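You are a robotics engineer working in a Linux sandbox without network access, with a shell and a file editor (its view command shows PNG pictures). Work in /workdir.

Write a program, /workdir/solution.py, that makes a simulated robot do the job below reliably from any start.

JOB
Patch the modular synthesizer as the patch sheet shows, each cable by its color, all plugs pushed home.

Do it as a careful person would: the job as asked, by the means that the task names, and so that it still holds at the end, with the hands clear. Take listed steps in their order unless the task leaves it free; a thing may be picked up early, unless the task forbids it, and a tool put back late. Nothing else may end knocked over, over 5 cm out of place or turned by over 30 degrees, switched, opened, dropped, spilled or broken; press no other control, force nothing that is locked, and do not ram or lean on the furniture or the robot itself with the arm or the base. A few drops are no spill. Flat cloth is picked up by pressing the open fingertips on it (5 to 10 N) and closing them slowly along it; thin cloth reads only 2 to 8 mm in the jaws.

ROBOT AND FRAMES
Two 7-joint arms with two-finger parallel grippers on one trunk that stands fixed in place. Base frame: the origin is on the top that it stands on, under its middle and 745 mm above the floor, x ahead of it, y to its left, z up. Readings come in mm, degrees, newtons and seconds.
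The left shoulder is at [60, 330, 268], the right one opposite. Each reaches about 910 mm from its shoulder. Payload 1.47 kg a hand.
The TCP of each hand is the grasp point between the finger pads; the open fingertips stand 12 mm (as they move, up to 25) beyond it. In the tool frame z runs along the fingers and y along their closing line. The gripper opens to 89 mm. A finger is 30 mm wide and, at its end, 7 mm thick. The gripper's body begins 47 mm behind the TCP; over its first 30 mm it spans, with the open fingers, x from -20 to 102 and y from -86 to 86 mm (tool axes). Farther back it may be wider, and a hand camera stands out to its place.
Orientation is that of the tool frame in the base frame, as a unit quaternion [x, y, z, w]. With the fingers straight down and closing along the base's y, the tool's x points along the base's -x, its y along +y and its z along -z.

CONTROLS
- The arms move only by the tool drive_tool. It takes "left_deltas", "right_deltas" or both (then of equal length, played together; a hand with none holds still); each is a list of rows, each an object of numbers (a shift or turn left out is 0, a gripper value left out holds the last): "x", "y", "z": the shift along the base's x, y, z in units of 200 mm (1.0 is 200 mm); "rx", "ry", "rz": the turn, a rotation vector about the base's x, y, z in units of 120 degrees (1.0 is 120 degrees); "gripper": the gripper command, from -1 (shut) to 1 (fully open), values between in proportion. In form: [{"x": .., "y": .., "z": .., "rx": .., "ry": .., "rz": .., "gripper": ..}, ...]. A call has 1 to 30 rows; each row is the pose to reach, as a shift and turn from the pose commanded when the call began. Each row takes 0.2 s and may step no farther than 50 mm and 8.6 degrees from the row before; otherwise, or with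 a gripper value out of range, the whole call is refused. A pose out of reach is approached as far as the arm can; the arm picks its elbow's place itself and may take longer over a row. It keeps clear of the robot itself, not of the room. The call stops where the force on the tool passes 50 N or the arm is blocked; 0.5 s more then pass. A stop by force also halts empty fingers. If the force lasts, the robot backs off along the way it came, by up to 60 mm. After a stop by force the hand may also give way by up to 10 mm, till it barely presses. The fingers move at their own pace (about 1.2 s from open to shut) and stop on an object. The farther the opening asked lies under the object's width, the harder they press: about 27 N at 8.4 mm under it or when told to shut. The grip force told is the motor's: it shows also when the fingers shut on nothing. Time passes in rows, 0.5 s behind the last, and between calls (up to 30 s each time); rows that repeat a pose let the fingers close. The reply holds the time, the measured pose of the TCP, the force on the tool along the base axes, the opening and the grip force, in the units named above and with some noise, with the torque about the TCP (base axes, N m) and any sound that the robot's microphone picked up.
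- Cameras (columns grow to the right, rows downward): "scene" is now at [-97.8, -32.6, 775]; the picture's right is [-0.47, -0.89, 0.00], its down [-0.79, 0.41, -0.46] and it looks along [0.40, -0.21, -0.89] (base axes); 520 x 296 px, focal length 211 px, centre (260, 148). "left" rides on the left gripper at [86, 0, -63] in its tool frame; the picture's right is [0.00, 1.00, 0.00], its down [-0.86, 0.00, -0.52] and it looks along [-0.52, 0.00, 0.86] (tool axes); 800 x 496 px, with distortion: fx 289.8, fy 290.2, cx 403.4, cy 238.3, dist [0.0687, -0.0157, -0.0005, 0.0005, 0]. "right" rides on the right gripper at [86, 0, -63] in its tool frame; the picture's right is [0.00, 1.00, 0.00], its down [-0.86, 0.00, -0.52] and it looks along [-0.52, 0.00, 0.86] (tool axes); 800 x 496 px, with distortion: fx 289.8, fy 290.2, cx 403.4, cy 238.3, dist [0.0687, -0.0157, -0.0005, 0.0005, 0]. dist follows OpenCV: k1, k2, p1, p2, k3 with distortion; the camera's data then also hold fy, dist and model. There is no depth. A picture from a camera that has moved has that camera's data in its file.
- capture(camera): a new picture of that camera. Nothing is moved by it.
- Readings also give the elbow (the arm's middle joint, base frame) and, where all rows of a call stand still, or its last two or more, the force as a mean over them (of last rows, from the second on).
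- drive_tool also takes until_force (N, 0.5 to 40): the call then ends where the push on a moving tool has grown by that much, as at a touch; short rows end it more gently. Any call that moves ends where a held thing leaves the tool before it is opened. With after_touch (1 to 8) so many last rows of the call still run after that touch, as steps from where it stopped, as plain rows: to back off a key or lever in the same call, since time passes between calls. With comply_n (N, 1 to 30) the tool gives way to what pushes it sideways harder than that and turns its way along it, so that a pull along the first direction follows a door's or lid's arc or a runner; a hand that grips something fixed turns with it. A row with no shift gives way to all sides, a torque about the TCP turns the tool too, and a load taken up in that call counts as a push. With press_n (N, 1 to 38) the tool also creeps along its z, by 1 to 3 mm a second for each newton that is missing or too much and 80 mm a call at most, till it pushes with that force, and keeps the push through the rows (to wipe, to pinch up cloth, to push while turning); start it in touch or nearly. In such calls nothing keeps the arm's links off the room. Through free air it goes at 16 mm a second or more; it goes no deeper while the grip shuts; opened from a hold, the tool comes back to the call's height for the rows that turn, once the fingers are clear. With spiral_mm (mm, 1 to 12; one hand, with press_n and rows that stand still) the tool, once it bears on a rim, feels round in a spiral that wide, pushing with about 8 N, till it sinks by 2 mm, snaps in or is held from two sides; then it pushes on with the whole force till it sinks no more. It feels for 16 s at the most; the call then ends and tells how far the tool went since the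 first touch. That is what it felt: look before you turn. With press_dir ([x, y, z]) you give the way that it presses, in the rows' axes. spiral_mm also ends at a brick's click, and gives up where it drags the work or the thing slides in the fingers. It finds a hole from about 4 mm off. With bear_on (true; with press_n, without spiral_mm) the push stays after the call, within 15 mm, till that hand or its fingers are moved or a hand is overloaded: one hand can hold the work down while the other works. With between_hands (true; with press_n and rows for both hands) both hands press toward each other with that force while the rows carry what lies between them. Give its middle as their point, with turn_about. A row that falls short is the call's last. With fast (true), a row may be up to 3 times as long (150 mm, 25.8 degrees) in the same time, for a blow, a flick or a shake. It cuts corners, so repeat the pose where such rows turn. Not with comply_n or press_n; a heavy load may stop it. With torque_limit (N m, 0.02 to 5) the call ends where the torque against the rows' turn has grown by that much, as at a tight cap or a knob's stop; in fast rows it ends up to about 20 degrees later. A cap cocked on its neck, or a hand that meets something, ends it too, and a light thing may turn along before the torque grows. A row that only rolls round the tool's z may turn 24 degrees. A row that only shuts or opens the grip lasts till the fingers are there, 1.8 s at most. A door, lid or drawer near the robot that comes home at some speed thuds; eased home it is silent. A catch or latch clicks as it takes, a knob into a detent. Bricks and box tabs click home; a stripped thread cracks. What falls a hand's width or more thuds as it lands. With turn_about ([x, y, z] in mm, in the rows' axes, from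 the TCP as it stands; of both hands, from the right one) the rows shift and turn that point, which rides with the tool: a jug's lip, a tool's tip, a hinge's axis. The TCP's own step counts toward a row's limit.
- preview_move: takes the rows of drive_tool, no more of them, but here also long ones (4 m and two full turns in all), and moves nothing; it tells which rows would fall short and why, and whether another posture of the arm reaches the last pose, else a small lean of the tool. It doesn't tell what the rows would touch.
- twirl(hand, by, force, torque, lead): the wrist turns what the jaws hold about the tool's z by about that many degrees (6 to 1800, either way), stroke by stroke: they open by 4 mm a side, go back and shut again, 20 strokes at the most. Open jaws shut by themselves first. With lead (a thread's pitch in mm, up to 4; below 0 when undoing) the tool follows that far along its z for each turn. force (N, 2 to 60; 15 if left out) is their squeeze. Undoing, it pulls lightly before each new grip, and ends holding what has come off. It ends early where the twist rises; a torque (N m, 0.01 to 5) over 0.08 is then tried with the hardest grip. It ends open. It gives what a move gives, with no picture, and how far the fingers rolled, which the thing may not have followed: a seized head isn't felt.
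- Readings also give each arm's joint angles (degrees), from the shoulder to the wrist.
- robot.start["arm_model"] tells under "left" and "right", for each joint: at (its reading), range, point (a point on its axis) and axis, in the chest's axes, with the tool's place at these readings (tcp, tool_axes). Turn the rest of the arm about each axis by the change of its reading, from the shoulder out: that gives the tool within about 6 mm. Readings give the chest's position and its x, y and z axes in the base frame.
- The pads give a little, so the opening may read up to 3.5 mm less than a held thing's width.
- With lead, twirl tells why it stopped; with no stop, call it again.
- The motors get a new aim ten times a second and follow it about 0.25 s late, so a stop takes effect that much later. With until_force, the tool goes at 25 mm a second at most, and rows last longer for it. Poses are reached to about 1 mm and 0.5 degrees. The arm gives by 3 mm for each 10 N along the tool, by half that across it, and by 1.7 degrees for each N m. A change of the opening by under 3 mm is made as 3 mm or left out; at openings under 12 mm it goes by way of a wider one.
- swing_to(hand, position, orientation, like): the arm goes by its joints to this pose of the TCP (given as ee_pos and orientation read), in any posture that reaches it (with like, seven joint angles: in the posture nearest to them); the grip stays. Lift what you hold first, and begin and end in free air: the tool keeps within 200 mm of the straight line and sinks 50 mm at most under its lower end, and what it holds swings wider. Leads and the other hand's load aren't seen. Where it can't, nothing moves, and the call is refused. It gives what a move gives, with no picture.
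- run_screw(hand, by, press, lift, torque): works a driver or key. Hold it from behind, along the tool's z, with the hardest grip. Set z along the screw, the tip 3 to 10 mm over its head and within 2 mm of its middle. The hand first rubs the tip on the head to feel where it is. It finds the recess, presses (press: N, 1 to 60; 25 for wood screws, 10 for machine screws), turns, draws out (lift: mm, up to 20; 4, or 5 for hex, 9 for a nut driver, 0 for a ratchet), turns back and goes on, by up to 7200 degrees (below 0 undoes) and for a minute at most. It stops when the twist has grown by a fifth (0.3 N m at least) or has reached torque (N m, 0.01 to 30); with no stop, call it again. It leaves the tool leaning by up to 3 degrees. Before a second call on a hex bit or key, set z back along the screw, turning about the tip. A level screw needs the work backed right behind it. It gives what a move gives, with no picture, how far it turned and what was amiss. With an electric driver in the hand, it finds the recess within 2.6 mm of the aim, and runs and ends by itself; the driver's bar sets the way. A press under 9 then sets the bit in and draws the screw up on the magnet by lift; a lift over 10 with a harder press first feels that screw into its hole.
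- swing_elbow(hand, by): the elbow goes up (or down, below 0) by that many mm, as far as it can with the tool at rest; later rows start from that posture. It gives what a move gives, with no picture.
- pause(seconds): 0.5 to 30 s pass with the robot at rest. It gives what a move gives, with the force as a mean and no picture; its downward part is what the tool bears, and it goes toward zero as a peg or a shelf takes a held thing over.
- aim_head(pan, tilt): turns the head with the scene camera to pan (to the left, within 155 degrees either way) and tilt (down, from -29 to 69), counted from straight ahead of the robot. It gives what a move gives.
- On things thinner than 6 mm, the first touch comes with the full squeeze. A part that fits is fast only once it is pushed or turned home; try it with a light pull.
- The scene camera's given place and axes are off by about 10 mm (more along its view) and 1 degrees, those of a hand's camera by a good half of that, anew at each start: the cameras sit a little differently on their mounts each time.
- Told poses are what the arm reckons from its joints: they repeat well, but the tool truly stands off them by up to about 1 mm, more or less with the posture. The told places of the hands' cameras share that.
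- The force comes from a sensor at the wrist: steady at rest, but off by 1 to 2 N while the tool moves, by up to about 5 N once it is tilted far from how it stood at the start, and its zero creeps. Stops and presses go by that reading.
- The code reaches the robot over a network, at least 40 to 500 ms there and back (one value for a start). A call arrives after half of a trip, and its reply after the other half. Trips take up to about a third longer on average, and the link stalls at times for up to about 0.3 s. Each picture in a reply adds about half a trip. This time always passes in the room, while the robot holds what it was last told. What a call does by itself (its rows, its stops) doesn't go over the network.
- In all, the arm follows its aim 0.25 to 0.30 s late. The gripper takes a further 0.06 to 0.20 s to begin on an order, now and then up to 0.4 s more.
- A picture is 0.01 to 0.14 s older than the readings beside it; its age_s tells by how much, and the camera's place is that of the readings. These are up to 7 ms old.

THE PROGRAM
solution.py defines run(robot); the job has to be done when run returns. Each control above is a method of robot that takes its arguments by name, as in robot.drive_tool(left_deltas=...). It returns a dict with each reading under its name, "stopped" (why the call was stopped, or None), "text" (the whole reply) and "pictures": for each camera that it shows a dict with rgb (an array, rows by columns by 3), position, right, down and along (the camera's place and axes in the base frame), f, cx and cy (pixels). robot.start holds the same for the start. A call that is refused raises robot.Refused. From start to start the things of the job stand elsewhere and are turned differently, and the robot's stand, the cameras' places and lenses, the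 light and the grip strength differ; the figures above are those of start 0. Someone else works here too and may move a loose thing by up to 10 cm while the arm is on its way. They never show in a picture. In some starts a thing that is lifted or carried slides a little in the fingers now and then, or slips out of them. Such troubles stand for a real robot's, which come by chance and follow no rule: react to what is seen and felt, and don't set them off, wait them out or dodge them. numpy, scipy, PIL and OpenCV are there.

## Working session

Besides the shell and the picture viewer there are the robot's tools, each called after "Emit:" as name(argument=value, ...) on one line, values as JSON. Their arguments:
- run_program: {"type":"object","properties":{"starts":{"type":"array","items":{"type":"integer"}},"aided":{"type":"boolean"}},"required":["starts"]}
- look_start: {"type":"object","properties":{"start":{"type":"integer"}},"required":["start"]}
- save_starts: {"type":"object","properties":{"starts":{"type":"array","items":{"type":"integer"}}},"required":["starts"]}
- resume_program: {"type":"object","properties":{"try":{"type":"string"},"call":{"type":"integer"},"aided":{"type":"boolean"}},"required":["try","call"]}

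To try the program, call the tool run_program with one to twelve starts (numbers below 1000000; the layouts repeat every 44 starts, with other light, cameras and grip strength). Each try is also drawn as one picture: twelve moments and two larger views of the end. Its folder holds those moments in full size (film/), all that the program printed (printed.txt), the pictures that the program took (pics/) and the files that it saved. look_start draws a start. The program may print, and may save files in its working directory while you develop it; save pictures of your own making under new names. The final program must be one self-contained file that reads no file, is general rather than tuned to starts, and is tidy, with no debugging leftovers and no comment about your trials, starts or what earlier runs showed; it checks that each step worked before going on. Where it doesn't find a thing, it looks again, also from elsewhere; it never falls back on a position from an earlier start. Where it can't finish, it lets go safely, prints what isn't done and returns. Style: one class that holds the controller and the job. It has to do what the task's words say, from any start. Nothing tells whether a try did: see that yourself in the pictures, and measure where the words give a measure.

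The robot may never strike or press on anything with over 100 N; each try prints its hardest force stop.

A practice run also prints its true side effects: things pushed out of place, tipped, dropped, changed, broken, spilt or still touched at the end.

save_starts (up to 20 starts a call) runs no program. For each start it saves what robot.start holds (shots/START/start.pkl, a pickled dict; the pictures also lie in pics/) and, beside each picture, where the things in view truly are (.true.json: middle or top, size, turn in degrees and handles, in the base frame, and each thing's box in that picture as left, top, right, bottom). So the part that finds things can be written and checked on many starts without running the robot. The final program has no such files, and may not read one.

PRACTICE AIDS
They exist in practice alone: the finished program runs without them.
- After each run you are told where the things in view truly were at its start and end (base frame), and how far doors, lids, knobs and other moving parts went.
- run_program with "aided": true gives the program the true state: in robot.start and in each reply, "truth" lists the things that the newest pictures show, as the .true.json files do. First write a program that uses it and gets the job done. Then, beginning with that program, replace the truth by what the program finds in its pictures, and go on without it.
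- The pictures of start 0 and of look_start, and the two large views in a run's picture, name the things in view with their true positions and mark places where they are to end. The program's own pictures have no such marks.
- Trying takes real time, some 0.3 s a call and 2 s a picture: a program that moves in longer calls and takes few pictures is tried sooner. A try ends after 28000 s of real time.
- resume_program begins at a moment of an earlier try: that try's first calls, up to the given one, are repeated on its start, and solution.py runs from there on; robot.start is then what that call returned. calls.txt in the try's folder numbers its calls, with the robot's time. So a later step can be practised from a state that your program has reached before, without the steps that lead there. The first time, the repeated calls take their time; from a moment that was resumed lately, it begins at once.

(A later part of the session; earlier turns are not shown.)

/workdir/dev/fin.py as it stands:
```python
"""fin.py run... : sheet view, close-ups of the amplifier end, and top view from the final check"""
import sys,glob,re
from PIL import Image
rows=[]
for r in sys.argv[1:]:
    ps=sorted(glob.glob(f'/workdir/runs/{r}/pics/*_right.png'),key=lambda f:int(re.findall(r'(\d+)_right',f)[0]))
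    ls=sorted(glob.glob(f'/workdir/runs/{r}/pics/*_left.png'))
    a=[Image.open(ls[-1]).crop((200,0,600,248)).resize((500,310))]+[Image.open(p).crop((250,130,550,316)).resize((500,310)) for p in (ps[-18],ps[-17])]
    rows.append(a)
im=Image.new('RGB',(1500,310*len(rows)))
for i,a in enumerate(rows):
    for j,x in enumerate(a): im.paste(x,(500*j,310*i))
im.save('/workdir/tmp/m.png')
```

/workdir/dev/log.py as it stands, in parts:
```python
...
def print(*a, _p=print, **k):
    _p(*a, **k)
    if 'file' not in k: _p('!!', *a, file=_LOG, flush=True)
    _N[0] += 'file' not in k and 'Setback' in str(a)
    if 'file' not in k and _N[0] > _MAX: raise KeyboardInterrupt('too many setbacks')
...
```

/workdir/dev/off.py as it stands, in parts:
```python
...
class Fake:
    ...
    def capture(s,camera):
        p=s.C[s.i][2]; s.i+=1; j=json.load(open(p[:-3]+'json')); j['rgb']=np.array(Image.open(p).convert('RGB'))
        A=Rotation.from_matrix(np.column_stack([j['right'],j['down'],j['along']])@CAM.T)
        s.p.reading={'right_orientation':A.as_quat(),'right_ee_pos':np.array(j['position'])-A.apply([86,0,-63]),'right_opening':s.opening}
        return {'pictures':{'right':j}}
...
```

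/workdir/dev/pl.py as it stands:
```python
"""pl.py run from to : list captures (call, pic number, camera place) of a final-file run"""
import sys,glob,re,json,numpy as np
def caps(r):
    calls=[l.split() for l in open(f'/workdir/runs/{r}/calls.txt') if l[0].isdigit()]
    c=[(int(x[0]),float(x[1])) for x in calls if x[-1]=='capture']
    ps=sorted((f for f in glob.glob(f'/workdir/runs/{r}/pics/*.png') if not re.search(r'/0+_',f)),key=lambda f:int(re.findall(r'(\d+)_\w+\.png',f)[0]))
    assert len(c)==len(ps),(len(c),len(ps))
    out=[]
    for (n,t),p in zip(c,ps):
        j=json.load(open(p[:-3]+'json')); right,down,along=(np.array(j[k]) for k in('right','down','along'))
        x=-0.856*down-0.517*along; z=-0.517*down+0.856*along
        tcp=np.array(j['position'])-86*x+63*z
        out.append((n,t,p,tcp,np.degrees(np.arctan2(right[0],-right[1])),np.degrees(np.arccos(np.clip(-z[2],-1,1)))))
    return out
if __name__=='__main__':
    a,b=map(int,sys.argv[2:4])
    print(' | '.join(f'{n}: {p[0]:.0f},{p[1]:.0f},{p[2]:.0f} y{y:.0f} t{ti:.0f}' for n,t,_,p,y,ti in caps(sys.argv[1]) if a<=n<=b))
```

Emit:
run_program(starts=[244,309,530,1111,2468,31415])

```text
start 244: the program ran to its end; ended at 1458 s after 828 calls; force stops 0; side effects: none; picture: runs/046_start244/film.png
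truly, at the start (base frame, mm): red synth cable middle [319.0, 36.0, 11.0]; red synth plug middle [210.0, 54.0, 14.0], turned -91.0 degrees; red synth plug middle [210.0, 20.0, 14.0], turned -91.0 degrees; yellow synth cable middle [309.0, -557.0, 11.0]; yellow synth plug middle [200.0, -538.0, 14.0], turned -91.0 degrees; yellow synth plug middle [199.0, -571.0, 14.0], turned -91.0 degrees; green synth cable middle [320.0, 103.0, 11.0]; green synth plug middle [212.0, 122.0, 14.0], turned -91.0 degrees; green synth plug middle [211.0, 88.0, 14.0], turned -91.0 degrees; blue synth cable middle [307.0, -625.0, 11.0]; blue synth plug middle [198.0, -606.0, 14.0], turned -91.0 degrees; blue synth plug middle [198.0, -640.0, 14.0], turned -91.0 degrees; pink synth cable middle [318.0, -33.0, 11.0]; pink synth plug middle [209.0, -14.0, 14.0], turned -91.0 degrees; pink synth plug middle [208.0, -48.0, 14.0], turned -91.0 degrees; patch sheet middle [580.0, -170.0, 133.0], turned -90.0 degrees
truly, at the end (base frame, mm): red synth cable middle [287.0, -307.0, 81.0]; red synth plug middle [260.0, -277.0, 65.0], turned 83.0 degrees; red synth plug middle [260.0, -309.0, 65.0], turned 100.0 degrees; yellow synth cable middle [264.0, -371.0, 77.0]; yellow synth plug middle [259.0, -341.0, 65.0], turned -83.0 degrees; yellow synth plug middle [257.0, -437.0, 65.0], turned 91.0 degrees; green synth cable middle [250.0, -416.0, 77.0]; green synth plug middle [258.0, -405.0, 65.0], turned -66.0 degrees; green synth plug middle [213.0, -452.0, 65.0], turned 52.0 degrees; blue synth cable middle [238.0, -240.0, 89.0]; blue synth plug middle [216.0, -324.0, 65.0], turned -103.0 degrees; blue synth plug middle [262.0, -181.0, 65.0], turned -164.0 degrees; pink synth cable middle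 [253.0, -233.0, 93.0]; pink synth plug middle [263.0, -117.0, 65.0], turned 42.0 degrees; pink synth plug middle [259.0, -373.0, 65.0], turned -123.0 degrees; synth kit board middle [294.0, -261.0, 5.0], turned -91.0 degrees
truly, parts that move: piano eighth octave c key slides from 0 (shut) to 10 (open) mm: -0 at the start, -0 to -0 on the way, -0 at the end; piano seventh octave b key slides from 0 (shut) to 10 (open) mm: -0 at the start, -0 to -0 on the way, -0 at the end; piano seventh octave a key slides from 0 (shut) to 10 (open) mm: -0 at the start, -0 to -0 on the way, -0 at the end; piano seventh octave g key slides from 0 (shut) to 10 (open) mm: -0 at the start, -0 to -0 on the way, -0 at the end; piano seventh octave a sharp key slides from 0 (shut) to 10 (open) mm: -0 at the start, -0 to -0 on the way, -0 at the end; piano seventh octave g sharp key slides from 0 (shut) to 10 (open) mm: -0 at the start, -0 to -0 on the way, -0 at the end; piano seventh octave f key slides from 0 (shut) to 10 (open) mm: -0 at the start, -0 to -0 on the way, -0 at the end; piano seventh octave e key slides from 0 (shut) to 10 (open) mm: -0 at the start, -0 to -0 on the way, -0 at the end
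Setback: the plug in WOBBLE SINE isn't home.
Setback: the plug in WOBBLE SINE isn't home.
Setback: the yellow plug may have turned in the fingers.
All cables are patched and pushed home.

start 309: the program ran to its end; ended at 1257 s after 683 calls; force stops 0; side effects: none; picture: runs/046_start309/film.png
truly, at the start (base frame, mm): red synth cable middle [303.0, 30.0, 11.0]; red synth plug middle [194.0, 48.0, 14.0], turned -91.0 degrees; red synth plug middle [194.0, 14.0, 14.0], turned -91.0 degrees; yellow synth cable middle [295.0, -562.0, 11.0]; yellow synth plug middle [186.0, -544.0, 14.0], turned -91.0 degrees; yellow synth plug middle [185.0, -577.0, 14.0], turned -91.0 degrees; green synth cable middle [304.0, 98.0, 11.0]; green synth plug middle [195.0, 116.0, 14.0], turned -91.0 degrees; green synth plug middle [195.0, 82.0, 14.0], turned -91.0 degrees; blue synth cable middle [293.0, -630.0, 11.0]; blue synth plug middle [185.0, -612.0, 14.0], turned -91.0 degrees; blue synth plug middle [184.0, -645.0, 14.0], turned -91.0 degrees; pink synth cable middle [302.0, -38.0, 11.0]; pink synth plug middle [193.0, -20.0, 14.0], turned -91.0 degrees; pink synth plug middle [193.0, -54.0, 14.0], turned -91.0 degrees; patch sheet middle [567.0, -259.0, 133.0], turned -89.0 degrees
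truly, at the end (base frame, mm): red synth cable middle [267.0, -288.0, 86.0]; red synth plug middle [245.0, -316.0, 65.0], turned -87.0 degrees; red synth plug middle [245.0, -284.0, 65.0], turned 110.0 degrees; yellow synth cable middle [245.0, -395.0, 79.0]; yellow synth plug middle [244.0, -348.0, 65.0], turned -81.0 degrees; yellow synth plug middle [243.0, -443.0, 65.0], turned 104.0 degrees; green synth cable middle [237.0, -428.0, 73.0]; green synth plug middle [243.0, -412.0, 65.0], turned -80.0 degrees; green synth plug middle [199.0, -459.0, 65.0], turned 54.0 degrees; blue synth cable middle [237.0, -266.0, 82.0]; blue synth plug middle [246.0, -187.0, 65.0], turned 78.0 degrees; blue synth plug middle [200.0, -331.0, 65.0], turned 96.0 degrees; pink synth cable middle [235.0, -240.0, 98.0]; pink synth plug middle [248.0, -124.0, 65.0], turned 80.0 degrees; pink synth plug middle [244.0, -379.0, 65.0], turned -104.0 degrees; synth kit board middle [279.0, -267.0, 5.0], turned -91.0 degrees
truly, parts that move: piano eighth octave c key slides from 0 (shut) to 10 (open) mm: -0 at the start, -0 to -0 on the way, -0 at the end; piano seventh octave b key slides from 0 (shut) to 10 (open) mm: -0 at the start, -0 to -0 on the way, -0 at the end; piano seventh octave a key slides from 0 (shut) to 10 (open) mm: -0 at the start, -0 to -0 on the way, -0 at the end; piano seventh octave g key slides from 0 (shut) to 10 (open) mm: -0 at the start, -0 to -0 on the way, -0 at the end; piano seventh octave a sharp key slides from 0 (shut) to 10 (open) mm: -0 at the start, -0 to -0 on the way, -0 at the end
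All cables are patched and pushed home.

start 530: the program ran to its end; ended at 1252 s after 736 calls; force stops 0; side effects: none; picture: runs/046_start530/film.png
truly, at the start (base frame, mm): red synth cable middle [303.0, 18.0, 11.0]; yellow synth cable middle [284.0, -574.0, 11.0]; yellow synth plug middle [176.0, -553.0, 14.0], turned -92.0 degrees; yellow synth plug middle [175.0, -587.0, 14.0], turned -92.0 degrees; green synth cable middle [305.0, 86.0, 11.0]; blue synth cable middle [282.0, -642.0, 11.0]; blue synth plug middle [173.0, -621.0, 14.0], turned -92.0 degrees; blue synth plug middle [172.0, -655.0, 14.0], turned -92.0 degrees; pink synth cable middle [301.0, -50.0, 11.0]; patch sheet middle [571.0, -157.0, 133.0], turned -92.0 degrees; synth kit board middle [274.0, -278.0, 5.0], turned -92.0 degrees; modular synthesizer middle [247.0, -310.0, 38.0], turned -92.0 degrees
truly, at the end (base frame, mm): red synth cable middle [259.0, -305.0, 84.0]; red synth plug middle [239.0, -326.0, 65.0], turned -87.0 degrees; red synth plug middle [240.0, -294.0, 65.0], turned 82.0 degrees; yellow synth cable middle [239.0, -406.0, 76.0]; yellow synth plug middle [238.0, -358.0, 65.0], turned -64.0 degrees; yellow synth plug middle [235.0, -454.0, 65.0], turned 85.0 degrees; green synth cable middle [175.0, -480.0, 131.0]; green synth plug middle [190.0, -469.0, 65.0], turned 53.0 degrees; green synth plug middle [236.0, -422.0, 65.0], turned 132.0 degrees; blue synth cable middle [197.0, -268.0, 83.0]; blue synth plug middle [194.0, -341.0, 65.0], turned -90.0 degrees; blue synth plug middle [243.0, -198.0, 65.0], turned 79.0 degrees; pink synth cable middle [224.0, -258.0, 94.0]; pink synth plug middle [245.0, -134.0, 65.0], turned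 77.0 degrees; pink synth plug middle [237.0, -390.0, 65.0], turned -122.0 degrees; patch sheet middle [571.0, -157.0, 133.0], turned -92.0 degrees
truly, parts that move: piano eighth octave c key slides from 0 (shut) to 10 (open) mm: -0 at the start, -0 to -0 on the way, -0 at the end; piano seventh octave b key slides from 0 (shut) to 10 (open) mm: -0 at the start, -0 to -0 on the way, -0 at the end; piano seventh octave a key slides from 0 (shut) to 10 (open) mm: -0 at the start, -0 to -0 on the way, -0 at the end; piano seventh octave g key slides from 0 (shut) to 10 (open) mm: -0 at the start, -0 to -0 on the way, -0 at the end; piano seventh octave a sharp key slides from 0 (shut) to 10 (open) mm: -0 at the start, -0 to -0 on the way, -0 at the end; piano seventh octave g sharp key slides from 0 (shut) to 10 (open) mm: -0 at the start, -0 to -0 on the way, -0 at the end; piano seventh octave f sharp key slides from 0 (shut) to 10 (open) mm: -0 at the start, -0 to -0 on the way, -0 at the end; piano seventh octave f key slides from 0 (shut) to 10 (open) mm: -0 at the start, -0 to -0 on the way, -0 at the end
Setback: the green cable hung against the arm.
All cables are patched and pushed home.

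start 1111: the program ran to its end; ended at 1225 s after 716 calls; force stops 0; side effects: none; picture: runs/046_start1111/film.png
truly, at the start (base frame, mm): red synth cable middle [296.0, -10.0, 11.0]; yellow synth cable middle [322.0, -602.0, 11.0]; yellow synth plug middle [212.0, -589.0, 14.0], turned -87.0 degrees; yellow synth plug middle [213.0, -623.0, 14.0], turned -88.0 degrees; green synth cable middle [292.0, 58.0, 11.0]; blue synth cable middle [324.0, -669.0, 11.0]; blue synth plug middle [215.0, -657.0, 14.0], turned -87.0 degrees; blue synth plug middle [216.0, -691.0, 14.0], turned -88.0 degrees; pink synth cable middle [298.0, -78.0, 11.0]; patch sheet middle [584.0, -198.0, 133.0], turned -89.0 degrees; synth kit board middle [288.0, -308.0, 5.0], turned -87.0 degrees; modular synthesizer middle [265.0, -342.0, 38.0], turned -87.0 degrees
truly, at the end (base frame, mm): red synth cable middle [227.0, -314.0, 97.0]; red synth plug middle [256.0, -326.0, 65.0], turned 89.0 degrees; red synth plug middle [258.0, -358.0, 65.0], turned 74.0 degrees; yellow synth cable middle [263.0, -435.0, 79.0]; yellow synth plug middle [259.0, -390.0, 65.0], turned -79.0 degrees; green synth cable middle [260.0, -479.0, 74.0]; green synth plug middle [262.0, -454.0, 65.0], turned -78.0 degrees; blue synth cable middle [190.0, -296.0, 70.0]; blue synth plug middle [252.0, -230.0, 65.0], turned -81.0 degrees; blue synth plug middle [214.0, -376.0, 65.0], turned 98.0 degrees; pink synth cable middle [242.0, -287.0, 102.0]; pink synth plug middle [249.0, -166.0, 65.0], turned 80.0 degrees; pink synth plug middle [260.0, -422.0, 65.0], turned -120.0 degrees; synth kit board middle [288.0, -308.0, 5.0], turned -87.0 degrees; modular synthesizer middle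 [265.0, -342.0, 38.0], turned -87.0 degrees; patch sheet middle [584.0, -198.0, 133.0], turned -89.0 degrees
truly, parts that move: piano eighth octave c key slides from 0 (shut) to 10 (open) mm: -0 at the start, -0 to -0 on the way, -0 at the end; piano seventh octave b key slides from 0 (shut) to 10 (open) mm: -0 at the start, -0 to -0 on the way, -0 at the end; piano seventh octave a key slides from 0 (shut) to 10 (open) mm: -0 at the start, -0 to -0 on the way, -0 at the end; piano seventh octave g key slides from 0 (shut) to 10 (open) mm: -0 at the start, -0 to -0 on the way, -0 at the end; piano seventh octave g sharp key slides from 0 (shut) to 10 (open) mm: -0 at the start, -0 to -0 on the way, -0 at the end; piano seventh octave f key slides from 0 (shut) to 10 (open) mm: -0 at the start, -0 to -0 on the way, -0 at the end; piano seventh octave f sharp key slides from 0 (shut) to 10 (open) mm: -0 at the start, -0 to -0 on the way, -0 at the end; piano seventh octave e key slides from 0 (shut) to 10 (open) mm: -0 at the start, -0 to -0 on the way, -0 at the end
All cables are patched and pushed home.

start 2468: the program ran to its end; ended at 1311 s after 774 calls; force stops 0; side effects: none; picture: runs/046_start2468/film.png
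truly, at the start (base frame, mm): red synth cable middle [284.0, 27.0, 11.0]; red synth plug middle [174.0, 41.0, 14.0], turned -88.0 degrees; red synth plug middle [175.0, 7.0, 14.0], turned -89.0 degrees; yellow synth cable middle [299.0, -565.0, 11.0]; yellow synth plug middle [189.0, -551.0, 14.0], turned -88.0 degrees; yellow synth plug middle [190.0, -585.0, 14.0], turned -89.0 degrees; green synth cable middle [282.0, 95.0, 11.0]; green synth plug middle [172.0, 109.0, 14.0], turned -88.0 degrees; green synth plug middle [173.0, 75.0, 14.0], turned -89.0 degrees; blue synth cable middle [301.0, -633.0, 11.0]; blue synth plug middle [191.0, -619.0, 14.0], turned -88.0 degrees; blue synth plug middle [192.0, -653.0, 14.0], turned -89.0 degrees; pink synth cable middle [285.0, -41.0, 11.0]; patch sheet middle [572.0, -224.0, 133.0], turned -93.0 degrees; synth kit board middle [271.0, -271.0, 5.0], turned -89.0 degrees; modular synthesizer middle [247.0, -304.0, 38.0], turned -89.0 degrees
truly, at the end (base frame, mm): red synth cable middle [267.0, -290.0, 79.0]; red synth plug middle [238.0, -288.0, 65.0], turned 80.0 degrees; red synth plug middle [239.0, -321.0, 65.0], turned 100.0 degrees; yellow synth cable middle [244.0, -396.0, 77.0]; yellow synth plug middle [240.0, -352.0, 65.0], turned -88.0 degrees; yellow synth plug middle [243.0, -448.0, 65.0], turned 89.0 degrees; green synth cable middle [240.0, -442.0, 74.0]; green synth plug middle [242.0, -416.0, 65.0], turned -79.0 degrees; green synth plug middle [199.0, -466.0, 65.0], turned 53.0 degrees; blue synth cable middle [187.0, -266.0, 94.0]; blue synth plug middle [196.0, -338.0, 65.0], turned 82.0 degrees; blue synth plug middle [236.0, -193.0, 65.0], turned 123.0 degrees; pink synth cable middle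 [222.0, -252.0, 90.0]; pink synth plug middle [234.0, -129.0, 65.0], turned 67.0 degrees; pink synth plug middle [241.0, -384.0, 65.0], turned -124.0 degrees; synth kit board middle [271.0, -271.0, 5.0], turned -89.0 degrees
truly, parts that move: piano eighth octave c key slides from 0 (shut) to 10 (open) mm: -0 at the start, -0 to -0 on the way, -0 at the end; piano seventh octave b key slides from 0 (shut) to 10 (open) mm: -0 at the start, -0 to -0 on the way, -0 at the end; piano seventh octave a key slides from 0 (shut) to 10 (open) mm: -0 at the start, -0 to -0 on the way, -0 at the end; piano seventh octave g key slides from 0 (shut) to 10 (open) mm: -0 at the start, -0 to -0 on the way, -0 at the end; piano seventh octave a sharp key slides from 0 (shut) to 10 (open) mm: -0 at the start, -0 to -0 on the way, -0 at the end; piano seventh octave f key slides from 0 (shut) to 10 (open) mm: -0 at the start, -0 to -0 on the way, -0 at the end
Setback: the blue cable hung against the arm.
All cables are patched and pushed home.

start 31415: the program ran to its end; ended at 1464 s after 858 calls; force stops 0; side effects: none; picture: runs/046_start31415/film.png
truly, at the start (base frame, mm): red synth cable middle [306.0, 51.0, 11.0]; red synth plug middle [197.0, 70.0, 14.0], turned -91.0 degrees; red synth plug middle [196.0, 36.0, 14.0], turned -91.0 degrees; yellow synth cable middle [292.0, -541.0, 11.0]; yellow synth plug middle [184.0, -522.0, 14.0], turned -91.0 degrees; yellow synth plug middle [183.0, -556.0, 14.0], turned -91.0 degrees; green synth cable middle [307.0, 119.0, 11.0]; green synth plug middle [198.0, 138.0, 14.0], turned -91.0 degrees; green synth plug middle [198.0, 104.0, 14.0], turned -91.0 degrees; blue synth cable middle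 [290.0, -609.0, 11.0]; blue synth plug middle [182.0, -590.0, 14.0], turned -91.0 degrees; blue synth plug middle [181.0, -624.0, 14.0], turned -91.0 degrees; pink synth cable middle [304.0, -18.0, 11.0]; pink synth plug middle [195.0, 2.0, 14.0], turned -91.0 degrees; pink synth plug middle [195.0, -32.0, 14.0], turned -91.0 degrees; modular synthesizer middle [253.0, -278.0, 38.0], turned -91.0 degrees
truly, at the end (base frame, mm): red synth cable middle [241.0, -251.0, 91.0]; red synth plug middle [245.0, -294.0, 65.0], turned -92.0 degrees; red synth plug middle [245.0, -262.0, 65.0], turned 84.0 degrees; yellow synth cable middle [244.0, -373.0, 75.0]; yellow synth plug middle [244.0, -326.0, 65.0], turned -79.0 degrees; yellow synth plug middle [242.0, -422.0, 65.0], turned 84.0 degrees; green synth cable middle [191.0, -437.0, 100.0]; green synth plug middle [198.0, -437.0, 65.0], turned 49.0 degrees; green synth plug middle [243.0, -390.0, 65.0], turned 156.0 degrees; blue synth cable middle [236.0, -241.0, 78.0]; blue synth plug middle [247.0, -166.0, 65.0], turned 83.0 degrees; blue synth plug middle [200.0, -309.0, 65.0], turned 79.0 degrees; pink synth cable middle [233.0, -219.0, 95.0]; pink synth plug middle [249.0, -103.0, 65.0], turned 78.0 degrees; pink synth plug middle [243.0, -358.0, 65.0], turned -103.0 degrees; synth kit board middle [279.0, -246.0, 5.0], turned -91.0 degrees
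truly, parts that move: piano eighth octave c key slides from 0 (shut) to 10 (open) mm: -0 at the start, -0 to -0 on the way, -0 at the end; piano seventh octave b key slides from 0 (shut) to 10 (open) mm: -0 at the start, -0 to -0 on the way, -0 at the end; piano seventh octave a key slides from 0 (shut) to 10 (open) mm: -0 at the start, -0 to -0 on the way, -0 at the end; piano seventh octave g key slides from 0 (shut) to 10 (open) mm: -0 at the start, -0 to -0 on the way, -0 at the end; piano seventh octave a sharp key slides from 0 (shut) to 10 (open) mm: -0 at the start, -0 to -0 on the way, -0 at the end; piano seventh octave g sharp key slides from 0 (shut) to 10 (open) mm: -0 at the start, -0 to -0 on the way, -0 at the end; piano seventh octave f key slides from 0 (shut) to 10 (open) mm: -0 at the start, -0 to -0 on the way, -0 at the end; piano seventh octave e key slides from 0 (shut) to 10 (open) mm: -0 at the start, -0 to -0 on the way, -0 at the end
Setback: the plug in OSCILLATOR RAMP isn't home.
Setback: the right hand didn't get there (out of reach).
Setback: the green cable hung against the arm.
Setback: the blue cable isn't in the fingers.
Setback: the blue cable hung against the arm.
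All cables are patched and pushed home.
```

```bash
cd /workdir; cd dev; python3 off.py 046_start1111 2>&1 | tail -15; cd ..; python3 dev/fin.py 046_start1111 2>&1 | tail -3; cat runs/046_start31415/printed.txt
```

```text
386 7 0 q 0.94 gap 0.2 aim [ 1.53 -0.75  0.  ]
404 10 0 q 0.25 gap 0.2 aim [-1.83  0.74  0.  ]
513 8 0 q 0.97 gap 0.4 aim [-0.36 -0.59  0.  ]
536 0 0 q 0.97 gap 0.1 aim [ 0.67 -0.57  0.  ]
642 9 0 q 0.63 gap 0.5 aim [ 0.01 -0.26  0.  ]
665 14 0 q 0.52 gap 0.8 aim [-0.41  0.58  0.  ]
671 14 0 q 0.51 gap 1.5 aim [-0.91 -0.14  0.  ]
683 9 0 q 0.63 gap 0.2 aim [-0.09 -0.01  0.  ]
687 8 0 q 0.97 gap 0.4 aim [0.25 0.23 0.  ]
689 7 0 q 0.79 gap -0.4 aim [-0.41 -0.09  0.  ]
691 13 0 q 0.88 gap 0.7 aim [0.32 0.88 0.  ]
693 6 0 q 0.92 gap 0.2 aim [-0.   -0.15  0.  ]
695 5 0 q 0.99 gap 0.2 aim [ 0.11 -0.37  0.  ]
697 2 0 q 0.75 gap -0.6 aim [0.66 0.04 0.  ]
699 0 0 q 0.97 gap 0.0 aim [ 0.73 -0.    0.  ]
Setback: the plug in OSCILLATOR RAMP isn't home.
Setback: the right hand didn't get there (out of reach).
Setback: the green cable hung against the arm.
Setback: the blue cable isn't in the fingers.
Setback: the blue cable hung against the arm.
All cables are patched and pushed home.
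```

View /workdir/runs/046_start31415/film.png

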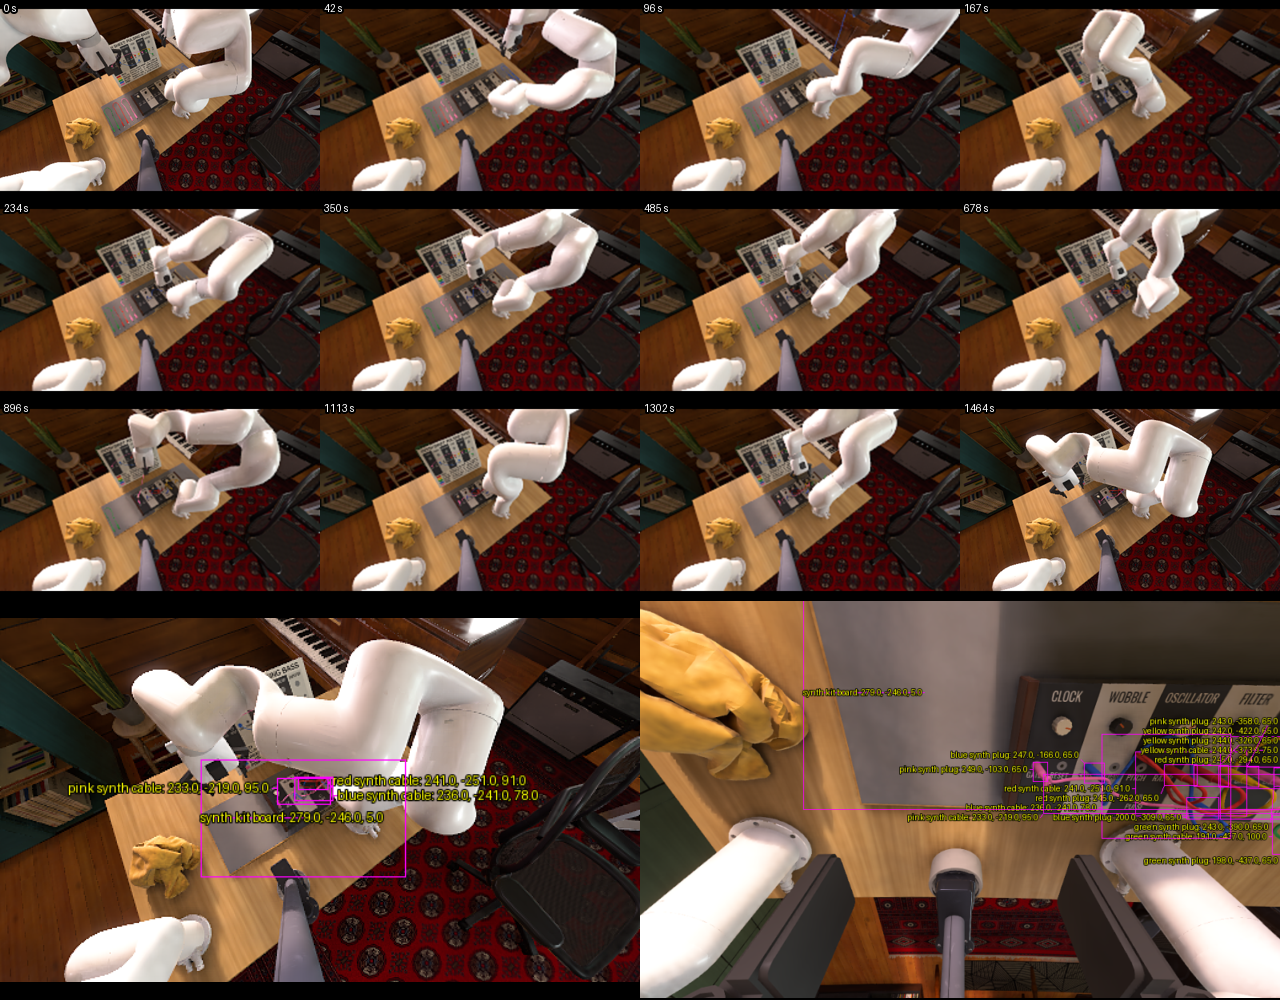

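View /workdir/tmp/m.png

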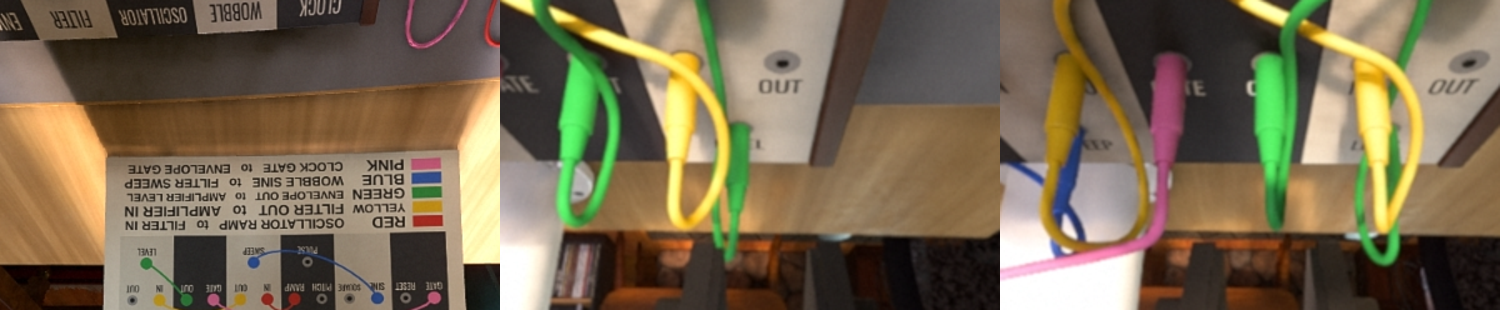

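```bash
cd /workdir; cat dev/fin.py; echo ----; cat dev/pl.py; echo ----; tail -5 runs/046_start1111/calls.txt; grep -c snap runs/046_start1111/calls.txt; ls tmp/*.py | head -80
```

```text
"""fin.py run... : sheet view, close-ups of the amplifier end, and top view from the final check"""
import sys,glob,re
from PIL import Image
rows=[]
for r in sys.argv[1:]:
    ps=sorted(glob.glob(f'/workdir/runs/{r}/pics/*_right.png'),key=lambda f:int(re.findall(r'(\d+)_right',f)[0]))
    ls=sorted(glob.glob(f'/workdir/runs/{r}/pics/*_left.png'))
    a=[Image.open(ls[-1]).crop((200,0,600,248)).resize((500,310))]+[Image.open(p).crop((250,130,550,316)).resize((500,310)) for p in (ps[-18],ps[-17])]
    rows.append(a)
im=Image.new('RGB',(1500,310*len(rows)))
for i,a in enumerate(rows):
    for j,x in enumerate(a): im.paste(x,(500*j,310*i))
im.save('/workdir/tmp/m.png')
----
"""pl.py run from to : list captures (call, pic number, camera place) of a final-file run"""
import sys,glob,re,json,numpy as np
def caps(r):
    calls=[l.split() for l in open(f'/workdir/runs/{r}/calls.txt') if l[0].isdigit()]
    c=[(int(x[0]),float(x[1])) for x in calls if x[-1]=='capture']
    ps=sorted((f for f in glob.glob(f'/workdir/runs/{r}/pics/*.png') if not re.search(r'/0+_',f)),key=lambda f:int(re.findall(r'(\d+)_\w+\.png',f)[0]))
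    assert len(c)==len(ps),(len(c),len(ps))
    out=[]
    for (n,t),p in zip(c,ps):
        j=json.load(open(p[:-3]+'json')); right,down,along=(np.array(j[k]) for k in('right','down','along'))
        x=-0.856*down-0.517*along; z=-0.517*down+0.856*along
        tcp=np.array(j['position'])-86*x+63*z
        out.append((n,t,p,tcp,np.degrees(np.arctan2(right[0],-right[1])),np.degrees(np.arccos(np.clip(-z[2],-1,1)))))
    return out
if __name__=='__main__':
    a,b=map(int,sys.argv[2:4])
    print(' | '.join(f'{n}: {p[0]:.0f},{p[1]:.0f},{p[2]:.0f} y{y:.0f} t{ti:.0f}' for n,t,_,p,y,ti in caps(sys.argv[1]) if a<=n<=b))
----
712 1220.0 s capture
713 1222.5 s drive_tool
714 1222.6 s capture
715 1225.2 s drive_tool
716 1225.3 s capture
0
tmp/a.py
tmp/b1.py
tmp/body.py
tmp/body1.py
tmp/body_foot.py
tmp/body_r.py
tmp/body_t.py
tmp/body_unw.py
tmp/cy.py
tmp/e13.py
tmp/e14.py
tmp/e15.py
tmp/e16.py
tmp/e17.py
tmp/e18.py
tmp/e30.py
tmp/e31.py
tmp/e32.py
tmp/e33.py
tmp/e34.py
tmp/e35.py
tmp/e36.py
tmp/e6.py
tmp/e6b.py
tmp/e7.py
tmp/ed.py
tmp/ed1.py
tmp/ed2.py
tmp/ed3.py
tmp/edlib.py
tmp/fk.py
tmp/fk2.py
tmp/fk3.py
tmp/head_r.py
tmp/head_r2.py
tmp/seq.py
tmp/st.py
tmp/state_r.py
tmp/state_r2.py
tmp/stuck.py
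tmp/wound.py
```

Emit:
run_program(starts=[405,672,987,5050,27182,654321])

```text
start 405: the program ran to its end; ended at 1425 s after 802 calls; force stops 0; side effects: none; picture: runs/047_start405/film.png
truly, at the start (base frame, mm): red synth cable middle [315.0, 19.0, 11.0]; yellow synth cable middle [287.0, -573.0, 11.0]; yellow synth plug middle [179.0, -550.0, 14.0], turned -93.0 degrees; yellow synth plug middle [177.0, -584.0, 14.0], turned -93.0 degrees; green synth cable middle [318.0, 87.0, 11.0]; blue synth cable middle [283.0, -640.0, 11.0]; blue synth plug middle [175.0, -618.0, 14.0], turned -93.0 degrees; blue synth plug middle [174.0, -652.0, 14.0], turned -93.0 degrees; pink synth cable middle [311.0, -49.0, 11.0]; patch sheet middle [574.0, -221.0, 133.0], turned -90.0 degrees; synth kit board middle [281.0, -277.0, 5.0], turned -93.0 degrees
truly, at the end (base frame, mm): red synth cable middle [267.0, -308.0, 84.0]; red synth plug middle [245.0, -324.0, 65.0], turned -87.0 degrees; red synth plug middle [247.0, -292.0, 65.0], turned 102.0 degrees; yellow synth cable middle [243.0, -405.0, 76.0]; yellow synth plug middle [244.0, -356.0, 65.0], turned -64.0 degrees; yellow synth plug middle [239.0, -452.0, 65.0], turned 104.0 degrees; green synth cable middle [243.0, -440.0, 74.0]; green synth plug middle [241.0, -420.0, 65.0], turned -65.0 degrees; green synth plug middle [195.0, -466.0, 65.0], turned 67.0 degrees; blue synth cable middle [198.0, -237.0, 87.0]; blue synth plug middle [251.0, -197.0, 65.0], turned -19.0 degrees; blue synth plug middle [201.0, -338.0, 65.0], turned 83.0 degrees; pink synth cable middle [229.0, -258.0, 93.0]; pink synth plug middle [254.0, -133.0, 65.0], turned 96.0 degrees; pink synth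 plug middle [242.0, -388.0, 65.0], turned -121.0 degrees; synth kit board middle [281.0, -277.0, 5.0], turned -93.0 degrees
truly, parts that move: piano eighth octave c key slides from 0 (shut) to 10 (open) mm: -0 at the start, -0 to -0 on the way, -0 at the end; piano seventh octave b key slides from 0 (shut) to 10 (open) mm: -0 at the start, -0 to -0 on the way, -0 at the end; piano seventh octave a key slides from 0 (shut) to 10 (open) mm: -0 at the start, -0 to -0 on the way, -0 at the end; piano seventh octave g key slides from 0 (shut) to 10 (open) mm: -0 at the start, -0 to -0 on the way, -0 at the end; piano seventh octave a sharp key slides from 0 (shut) to 10 (open) mm: -0 at the start, -0 to -0 on the way, -0 at the end; piano seventh octave g sharp key slides from 0 (shut) to 10 (open) mm: -0 at the start, -0 to -0 on the way, -0 at the end; piano seventh octave f sharp key slides from 0 (shut) to 10 (open) mm: -0 at the start, -0 to -0 on the way, -0 at the end; piano seventh octave f key slides from 0 (shut) to 10 (open) mm: -0 at the start, -0 to -0 on the way, -0 at the end
Setback: the pin doesn't find WOBBLE SINE.
All cables are patched and pushed home.

start 672: the program ran to its end; ended at 1251 s after 655 calls; force stops 0; side effects: none; picture: runs/047_start672/film.png
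truly, at the start (base frame, mm): red synth cable middle [290.0, 3.0, 11.0]; yellow synth cable middle [308.0, -589.0, 11.0]; yellow synth plug middle [198.0, -576.0, 14.0], turned -88.0 degrees; yellow synth plug middle [199.0, -609.0, 14.0], turned -88.0 degrees; green synth cable middle [288.0, 70.0, 11.0]; green synth plug middle [178.0, 84.0, 14.0], turned -88.0 degrees; green synth plug middle [179.0, 50.0, 14.0], turned -88.0 degrees; blue synth cable middle [309.0, -657.0, 11.0]; blue synth plug middle [200.0, -644.0, 14.0], turned -88.0 degrees; blue synth plug middle [201.0, -677.0, 14.0], turned -88.0 degrees; pink synth cable middle [292.0, -66.0, 11.0]; patch sheet middle [576.0, -213.0, 133.0], turned -87.0 degrees; synth kit board middle [279.0, -295.0, 5.0], turned -88.0 degrees; modular synthesizer middle [255.0, -329.0, 38.0], turned -88.0 degrees; yellow band t-shirt middle [312.0, 258.0, 35.0], its own corners (two of the hem, then the upper outer ends) [[354.0, 284.0, 1.0], [314.0, 247.0, 1.0], [199.0, 285.0, 1.0], [282.0, 294.0, 1.0]], the middle of its top edge [280.0, 279.0, 59.0], 16% lying open
truly, at the end (base frame, mm): red synth cable middle [275.0, -316.0, 80.0]; red synth plug middle [246.0, -313.0, 65.0], turned 86.0 degrees; red synth plug middle [247.0, -345.0, 65.0], turned 109.0 degrees; yellow synth cable middle [251.0, -406.0, 78.0]; yellow synth plug middle [248.0, -377.0, 65.0], turned -81.0 degrees; yellow synth plug middle [251.0, -473.0, 65.0], turned 91.0 degrees; green synth cable middle [243.0, -451.0, 78.0]; green synth plug middle [250.0, -441.0, 65.0], turned -66.0 degrees; green synth plug middle [207.0, -490.0, 65.0], turned 60.0 degrees; blue synth cable middle [207.0, -291.0, 82.0]; blue synth plug middle [204.0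, -362.0, 65.0], turned -73.0 degrees; blue synth plug middle [243.0, -217.0, 65.0], turned 83.0 degrees; pink synth cable middle [243.0, -273.0, 87.0]; pink synth plug middle [241.0, -153.0, 65.0], turned 80.0 degrees; pink synth plug middle [249.0, -409.0, 65.0], turned -121.0 degrees; synth kit board middle [279.0, -295.0, 5.0], turned -88.0 degrees
truly, parts that move: piano eighth octave c key slides from 0 (shut) to 10 (open) mm: -0 at the start, -0 to -0 on the way, -0 at the end; piano seventh octave b key slides from 0 (shut) to 10 (open) mm: -0 at the start, -0 to -0 on the way, -0 at the end; piano seventh octave a key slides from 0 (shut) to 10 (open) mm: -0 at the start, -0 to -0 on the way, -0 at the end; piano seventh octave g key slides from 0 (shut) to 10 (open) mm: -0 at the start, -0 to -0 on the way, -0 at the end; piano seventh octave g sharp key slides from 0 (shut) to 10 (open) mm: -0 at the start, -0 to -0 on the way, -0 at the end; piano seventh octave f key slides from 0 (shut) to 10 (open) mm: -0 at the start, -0 to -0 on the way, -0 at the end; piano seventh octave e key slides from 0 (shut) to 10 (open) mm: -0 at the start, -0 to -0 on the way, -0 at the end; piano seventh octave d key slides from 0 (shut) to 10 (open) mm: -0 at the start, -0 to -0 on the way, -0 at the end
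All cables are patched and pushed home.

start 987: the program ran to its end; ended at 1644 s after 906 calls; force stops 0; side effects: none; picture: runs/047_start987/film.png
truly, at the start (base frame, mm): red synth cable middle [289.0, 7.0, 11.0]; yellow synth cable middle [313.0, -585.0, 11.0]; yellow synth plug middle [203.0, -572.0, 14.0], turned -88.0 degrees; yellow synth plug middle [204.0, -606.0, 14.0], turned -88.0 degrees; green synth cable middle [286.0, 75.0, 11.0]; blue synth cable middle [315.0, -653.0, 11.0]; blue synth plug middle [206.0, -640.0, 14.0], turned -88.0 degrees; blue synth plug middle [207.0, -674.0, 14.0], turned -88.0 degrees; pink synth cable middle [291.0, -61.0, 11.0]; patch sheet middle [580.0, -291.0, 133.0], turned -92.0 degrees; yellow band t-shirt middle [312.0, 258.0, 35.0], its own corners (two of the hem, then the upper outer ends) [[354.0, 284.0, 1.0], [314.0, 247.0, 1.0], [199.0, 285.0, 1.0], [282.0, 294.0, 1.0]], the middle of its top edge [280.0, 279.0, 59.0], 16% lying open; synth kit board middle [281.0, -291.0, 5.0], turned -88.0 degrees
truly, at the end (base frame, mm): red synth cable middle [267.0, -305.0, 83.0]; red synth plug middle [250.0, -341.0, 65.0], turned -85.0 degrees; red synth plug middle [248.0, -309.0, 65.0], turned 84.0 degrees; yellow synth cable middle [257.0, -404.0, 77.0]; yellow synth plug middle [251.0, -373.0, 65.0], turned -60.0 degrees; green synth cable middle [185.0, -455.0, 117.0]; green synth plug middle [254.0, -437.0, 65.0], turned 134.0 degrees; blue synth cable middle [206.0, -289.0, 81.0]; blue synth plug middle [206.0, -359.0, 65.0], turned -74.0 degrees; blue synth plug middle [245.0, -213.0, 65.0], turned 104.0 degrees; pink synth cable middle [231.0, -273.0, 96.0];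 pink synth plug middle [242.0, -149.0, 65.0], turned 103.0 degrees; pink synth plug middle [252.0, -405.0, 65.0], turned -117.0 degrees; synth kit board middle [281.0, -291.0, 5.0], turned -88.0 degrees; modular synthesizer middle [257.0, -325.0, 38.0], turned -88.0 degrees; yellow band t-shirt middle [312.0, 258.0, 35.0], its own corners (two of the hem, then the upper outer ends) [[354.0, 284.0, 1.0], [314.0, 247.0, 1.0], [199.0, 285.0, 1.0], [282.0, 294.0, 1.0]], the middle of its top edge [280.0, 279.0, 59.0], 16% lying open
truly, parts that move: piano eighth octave c key slides from 0 (shut) to 10 (open) mm: -0 at the start, -0 to -0 on the way, -0 at the end; piano seventh octave b key slides from 0 (shut) to 10 (open) mm: -0 at the start, -0 to -0 on the way, -0 at the end; piano seventh octave a key slides from 0 (shut) to 10 (open) mm: -0 at the start, -0 to -0 on the way, -0 at the end; piano seventh octave g key slides from 0 (shut) to 10 (open) mm: -0 at the start, -0 to -0 on the way, -0 at the end; piano seventh octave f key slides from 0 (shut) to 10 (open) mm: -0 at the start, -0 to -0 on the way, -0 at the end; piano seventh octave f sharp key slides from 0 (shut) to 10 (open) mm: -0 at the start, -0 to -0 on the way, -0 at the end; piano seventh octave e key slides from 0 (shut) to 10 (open) mm: -0 at the start, -0 to -0 on the way, -0 at the end; piano seventh octave d key slides from 0 (shut) to 10 (open) mm: -0 at the start, -0 to -0 on the way, -0 at the end
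All cables are patched and pushed home.

start 5050: the program ran to its end; ended at 1211 s after 653 calls; force stops 0; side effects: none; picture: runs/047_start5050/film.png
truly, at the start (base frame, mm): red synth cable middle [309.0, -23.0, 11.0]; yellow synth cable middle [300.0, -615.0, 11.0]; yellow synth plug middle [191.0, -596.0, 14.0], turned -91.0 degrees; yellow synth plug middle [191.0, -630.0, 14.0], turned -91.0 degrees; green synth cable middle [309.0, 45.0, 11.0]; blue synth cable middle [299.0, -683.0, 11.0]; blue synth plug middle [190.0, -664.0, 14.0], turned -91.0 degrees; blue synth plug middle [190.0, -698.0, 14.0], turned -91.0 degrees; pink synth cable middle [307.0, -91.0, 11.0]; patch sheet middle [573.0, -250.0, 133.0], turned -88.0 degrees; synth kit board middle [284.0, -320.0, 5.0], turned -91.0 degrees; modular synthesizer middle [259.0, -352.0, 38.0], turned -91.0 degrees; yellow band t-shirt middle [312.0, 258.0, 35.0], its own corners (two of the hem, then the upper outer ends) [[354.0, 285.0, 1.0], [314.0, 248.0, 1.0], [199.0, 285.0, 1.0], [282.0, 294.0, 1.0]], the middle of its top edge [280.0, 279.0, 59.0], 16% lying open
truly, at the end (base frame, mm): red synth cable middle [274.0, -363.0, 81.0]; red synth plug middle [251.0, -336.0, 65.0], turned 85.0 degrees; red synth plug middle [250.0, -368.0, 65.0], turned 106.0 degrees; yellow synth cable middle [255.0, -430.0, 73.0]; yellow synth plug middle [250.0, -400.0, 65.0], turned -78.0 degrees; yellow synth plug middle [248.0, -496.0, 65.0], turned 85.0 degrees; green synth cable middle [252.0, -481.0, 75.0]; green synth plug middle [249.0, -464.0, 65.0], turned -63.0 degrees; green synth plug middle [204.0, -512.0, 65.0], turned 92.0 degrees; blue synth cable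 middle [244.0, -326.0, 81.0]; blue synth plug middle [252.0, -240.0, 65.0], turned 81.0 degrees; blue synth plug middle [206.0, -384.0, 65.0], turned 87.0 degrees; pink synth cable middle [234.0, -298.0, 99.0]; pink synth plug middle [253.0, -176.0, 65.0], turned 68.0 degrees; pink synth plug middle [249.0, -432.0, 65.0], turned -122.0 degrees; synth kit board middle [284.0, -320.0, 5.0], turned -91.0 degrees
truly, parts that move: piano eighth octave c key slides from 0 (shut) to 10 (open) mm: -0 at the start, -0 to -0 on the way, -0 at the end; piano seventh octave b key slides from 0 (shut) to 10 (open) mm: -0 at the start, -0 to -0 on the way, -0 at the end; piano seventh octave a key slides from 0 (shut) to 10 (open) mm: -0 at the start, -0 to -0 on the way, -0 at the end; piano seventh octave g key slides from 0 (shut) to 10 (open) mm: -0 at the start, -0 to -0 on the way, -0 at the end; piano seventh octave f key slides from 0 (shut) to 10 (open) mm: -0 at the start, -0 to -0 on the way, -0 at the end; piano seventh octave f sharp key slides from 0 (shut) to 10 (open) mm: -0 at the start, -0 to -0 on the way, -0 at the end; piano seventh octave e key slides from 0 (shut) to 10 (open) mm: -0 at the start, -0 to -0 on the way, -0 at the end; piano seventh octave d key slides from 0 (shut) to 10 (open) mm: -0 at the start, -0 to -0 on the way, -0 at the end
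All cables are patched and pushed home.

start 27182: the program ran to its end; ended at 1329 s after 776 calls; force stops 0; side effects: none; picture: runs/047_start27182/film.png
truly, at the start (base frame, mm): red synth cable middle [309.0, -23.0, 11.0]; red synth plug middle [200.0, -4.0, 14.0], turned -91.0 degrees; red synth plug middle [199.0, -38.0, 14.0], turned -91.0 degrees; yellow synth cable middle [300.0, -615.0, 11.0]; yellow synth plug middle [191.0, -596.0, 14.0], turned -91.0 degrees; yellow synth plug middle [191.0, -630.0, 14.0], turned -91.0 degrees; green synth cable middle [309.0, 45.0, 11.0]; green synth plug middle [201.0, 64.0, 14.0], turned -91.0 degrees; green synth plug middle [200.0, 30.0, 14.0], turned -91.0 degrees; blue synth cable middle [299.0, -683.0, 11.0]; blue synth plug middle [190.0, -664.0, 14.0], turned -91.0 degrees; blue synth plug middle [190.0, -698.0, 14.0], turned -91.0 degrees; pink synth cable middle [307.0, -91.0, 11.0]; pink synth plug middle [199.0, -72.0, 14.0], turned -91.0 degrees; pink synth plug middle [198.0, -106.0, 14.0], turned -91.0 degrees; patch sheet middle [573.0, -250.0, 133.0], turned -88.0 degrees
truly, at the end (base frame, mm): red synth cable middle [282.0, -350.0, 79.0]; red synth plug middle [250.0, -336.0, 65.0], turned 90.0 degrees; red synth plug middle [250.0, -368.0, 65.0], turned 102.0 degrees; yellow synth cable middle [251.0, -445.0, 78.0]; yellow synth plug middle [250.0, -400.0, 65.0], turned -76.0 degrees; yellow synth plug middle [248.0, -496.0, 65.0], turned 86.0 degrees; green synth cable middle [242.0, -512.0, 88.0]; green synth plug middle [249.0, -464.0, 65.0], turned 27.0 degrees; green synth plug middle [204.0, -511.0, 65.0], turned 52.0 degrees; blue synth cable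 middle [211.0, -310.0, 84.0]; blue synth plug middle [206.0, -383.0, 65.0], turned -100.0 degrees; blue synth plug middle [252.0, -240.0, 65.0], turned 79.0 degrees; pink synth cable middle [233.0, -300.0, 94.0]; pink synth plug middle [253.0, -176.0, 65.0], turned 78.0 degrees; pink synth plug middle [249.0, -432.0, 65.0], turned -123.0 degrees; synth kit board middle [284.0, -320.0, 5.0], turned -91.0 degrees
truly, parts that move: piano eighth octave c key slides from 0 (shut) to 10 (open) mm: -0 at the start, -0 to -0 on the way, -0 at the end; piano seventh octave b key slides from 0 (shut) to 10 (open) mm: -0 at the start, -0 to -0 on the way, -0 at the end; piano seventh octave a key slides from 0 (shut) to 10 (open) mm: -0 at the start, -0 to -0 on the way, -0 at the end; piano seventh octave g key slides from 0 (shut) to 10 (open) mm: -0 at the start, -0 to -0 on the way, -0 at the end
Setback: the green plug may have turned in the fingers.
All cables are patched and pushed home.

start 654321: the program ran to its end; ended at 1286 s after 658 calls; force stops 0; side effects: none; picture: runs/047_start654321/film.png
truly, at the start (base frame, mm): red synth cable middle [301.0, 19.0, 11.0]; yellow synth cable middle [291.0, -573.0, 11.0]; yellow synth plug middle [182.0, -554.0, 14.0], turned -91.0 degrees; yellow synth plug middle [181.0, -588.0, 14.0], turned -91.0 degrees; green synth cable middle [301.0, 87.0, 11.0]; blue synth cable middle [289.0, -641.0, 11.0]; blue synth plug middle [180.0, -622.0, 14.0], turned -91.0 degrees; blue synth plug middle [180.0, -656.0, 14.0], turned -91.0 degrees; pink synth cable middle [299.0, -49.0, 11.0]; patch sheet middle [572.0, -176.0, 133.0], turned -88.0 degrees
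truly, at the end (base frame, mm): red synth cable middle [206.0, -282.0, 102.0]; red synth plug middle [242.0, -294.0, 65.0], turned 107.0 degrees; red synth plug middle [242.0, -326.0, 65.0], turned 70.0 degrees; yellow synth cable middle [253.0, -408.0, 79.0]; yellow synth plug middle [241.0, -358.0, 65.0], turned -64.0 degrees; yellow synth plug middle [240.0, -454.0, 65.0], turned 103.0 degrees; green synth cable middle [234.0, -447.0, 74.0]; green synth plug middle [240.0, -422.0, 65.0], turned -82.0 degrees; green synth plug middle [195.0, -469.0, 65.0], turned 68.0 degrees; blue synth cable middle [236.0, -294.0, 81.0]; blue synth plug middle [197.0, -341.0, 65.0], turned 100.0 degrees; blue synth plug middle [244.0, -198.0, 65.0], turned -86.0 degrees; pink synth cable middle [239.0, -249.0, 101.0]; pink synth plug middle [245.0, -134.0, 65.0], turned 71.0 degrees; pink synth plug middle [241.0, -390.0, 65.0], turned -103.0 degrees; synth kit board middle [275.0, -277.0, 5.0], turned -91.0 degrees
truly, parts that move: piano eighth octave c key slides from 0 (shut) to 10 (open) mm: -0 at the start, -0 to -0 on the way, -0 at the end; piano seventh octave b key slides from 0 (shut) to 10 (open) mm: -0 at the start, -0 to -0 on the way, -0 at the end; piano seventh octave a key slides from 0 (shut) to 10 (open) mm: -0 at the start, -0 to -0 on the way, -0 at the end; piano seventh octave g key slides from 0 (shut) to 10 (open) mm: -0 at the start, -0 to -0 on the way, -0 at the end; piano seventh octave a sharp key slides from 0 (shut) to 10 (open) mm: -0 at the start, -0 to -0 on the way, -0 at the end; piano seventh octave g sharp key slides from 0 (shut) to 10 (open) mm: -0 at the start, -0 to -0 on the way, -0 at the end; piano seventh octave f sharp key slides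 from 0 (shut) to 10 (open) mm: -0 at the start, -0 to -0 on the way, -0 at the end; piano seventh octave f key slides from 0 (shut) to 10 (open) mm: -0 at the start, -0 to -0 on the way, -0 at the end
All cables are patched and pushed home.
```

```bash
cd /workdir; cmp solution.py dev/core_v16.py && echo "v16 saved"; cat > solution.py <<'EOF'
import numpy as np
def run(robot):
    here = np.array(robot.start["right_ee_pos"])
    goal = np.array([330, -430, 260])
    rows = [dict(zip("xyz", ((goal - here) * k / 14 / 200).tolist())) for k in range(1, 15)]
    robot.drive_tool(right_deltas=rows)
    r = robot.capture(camera="right")
    print(r["right_ee_pos"])
EOF
tail -1 runs/046_start1111/calls.txt; tail -1 runs/047_start987/calls.txt
```

```text
v16 saved
716 1225.3 s capture
906 1644.4 s capture
```

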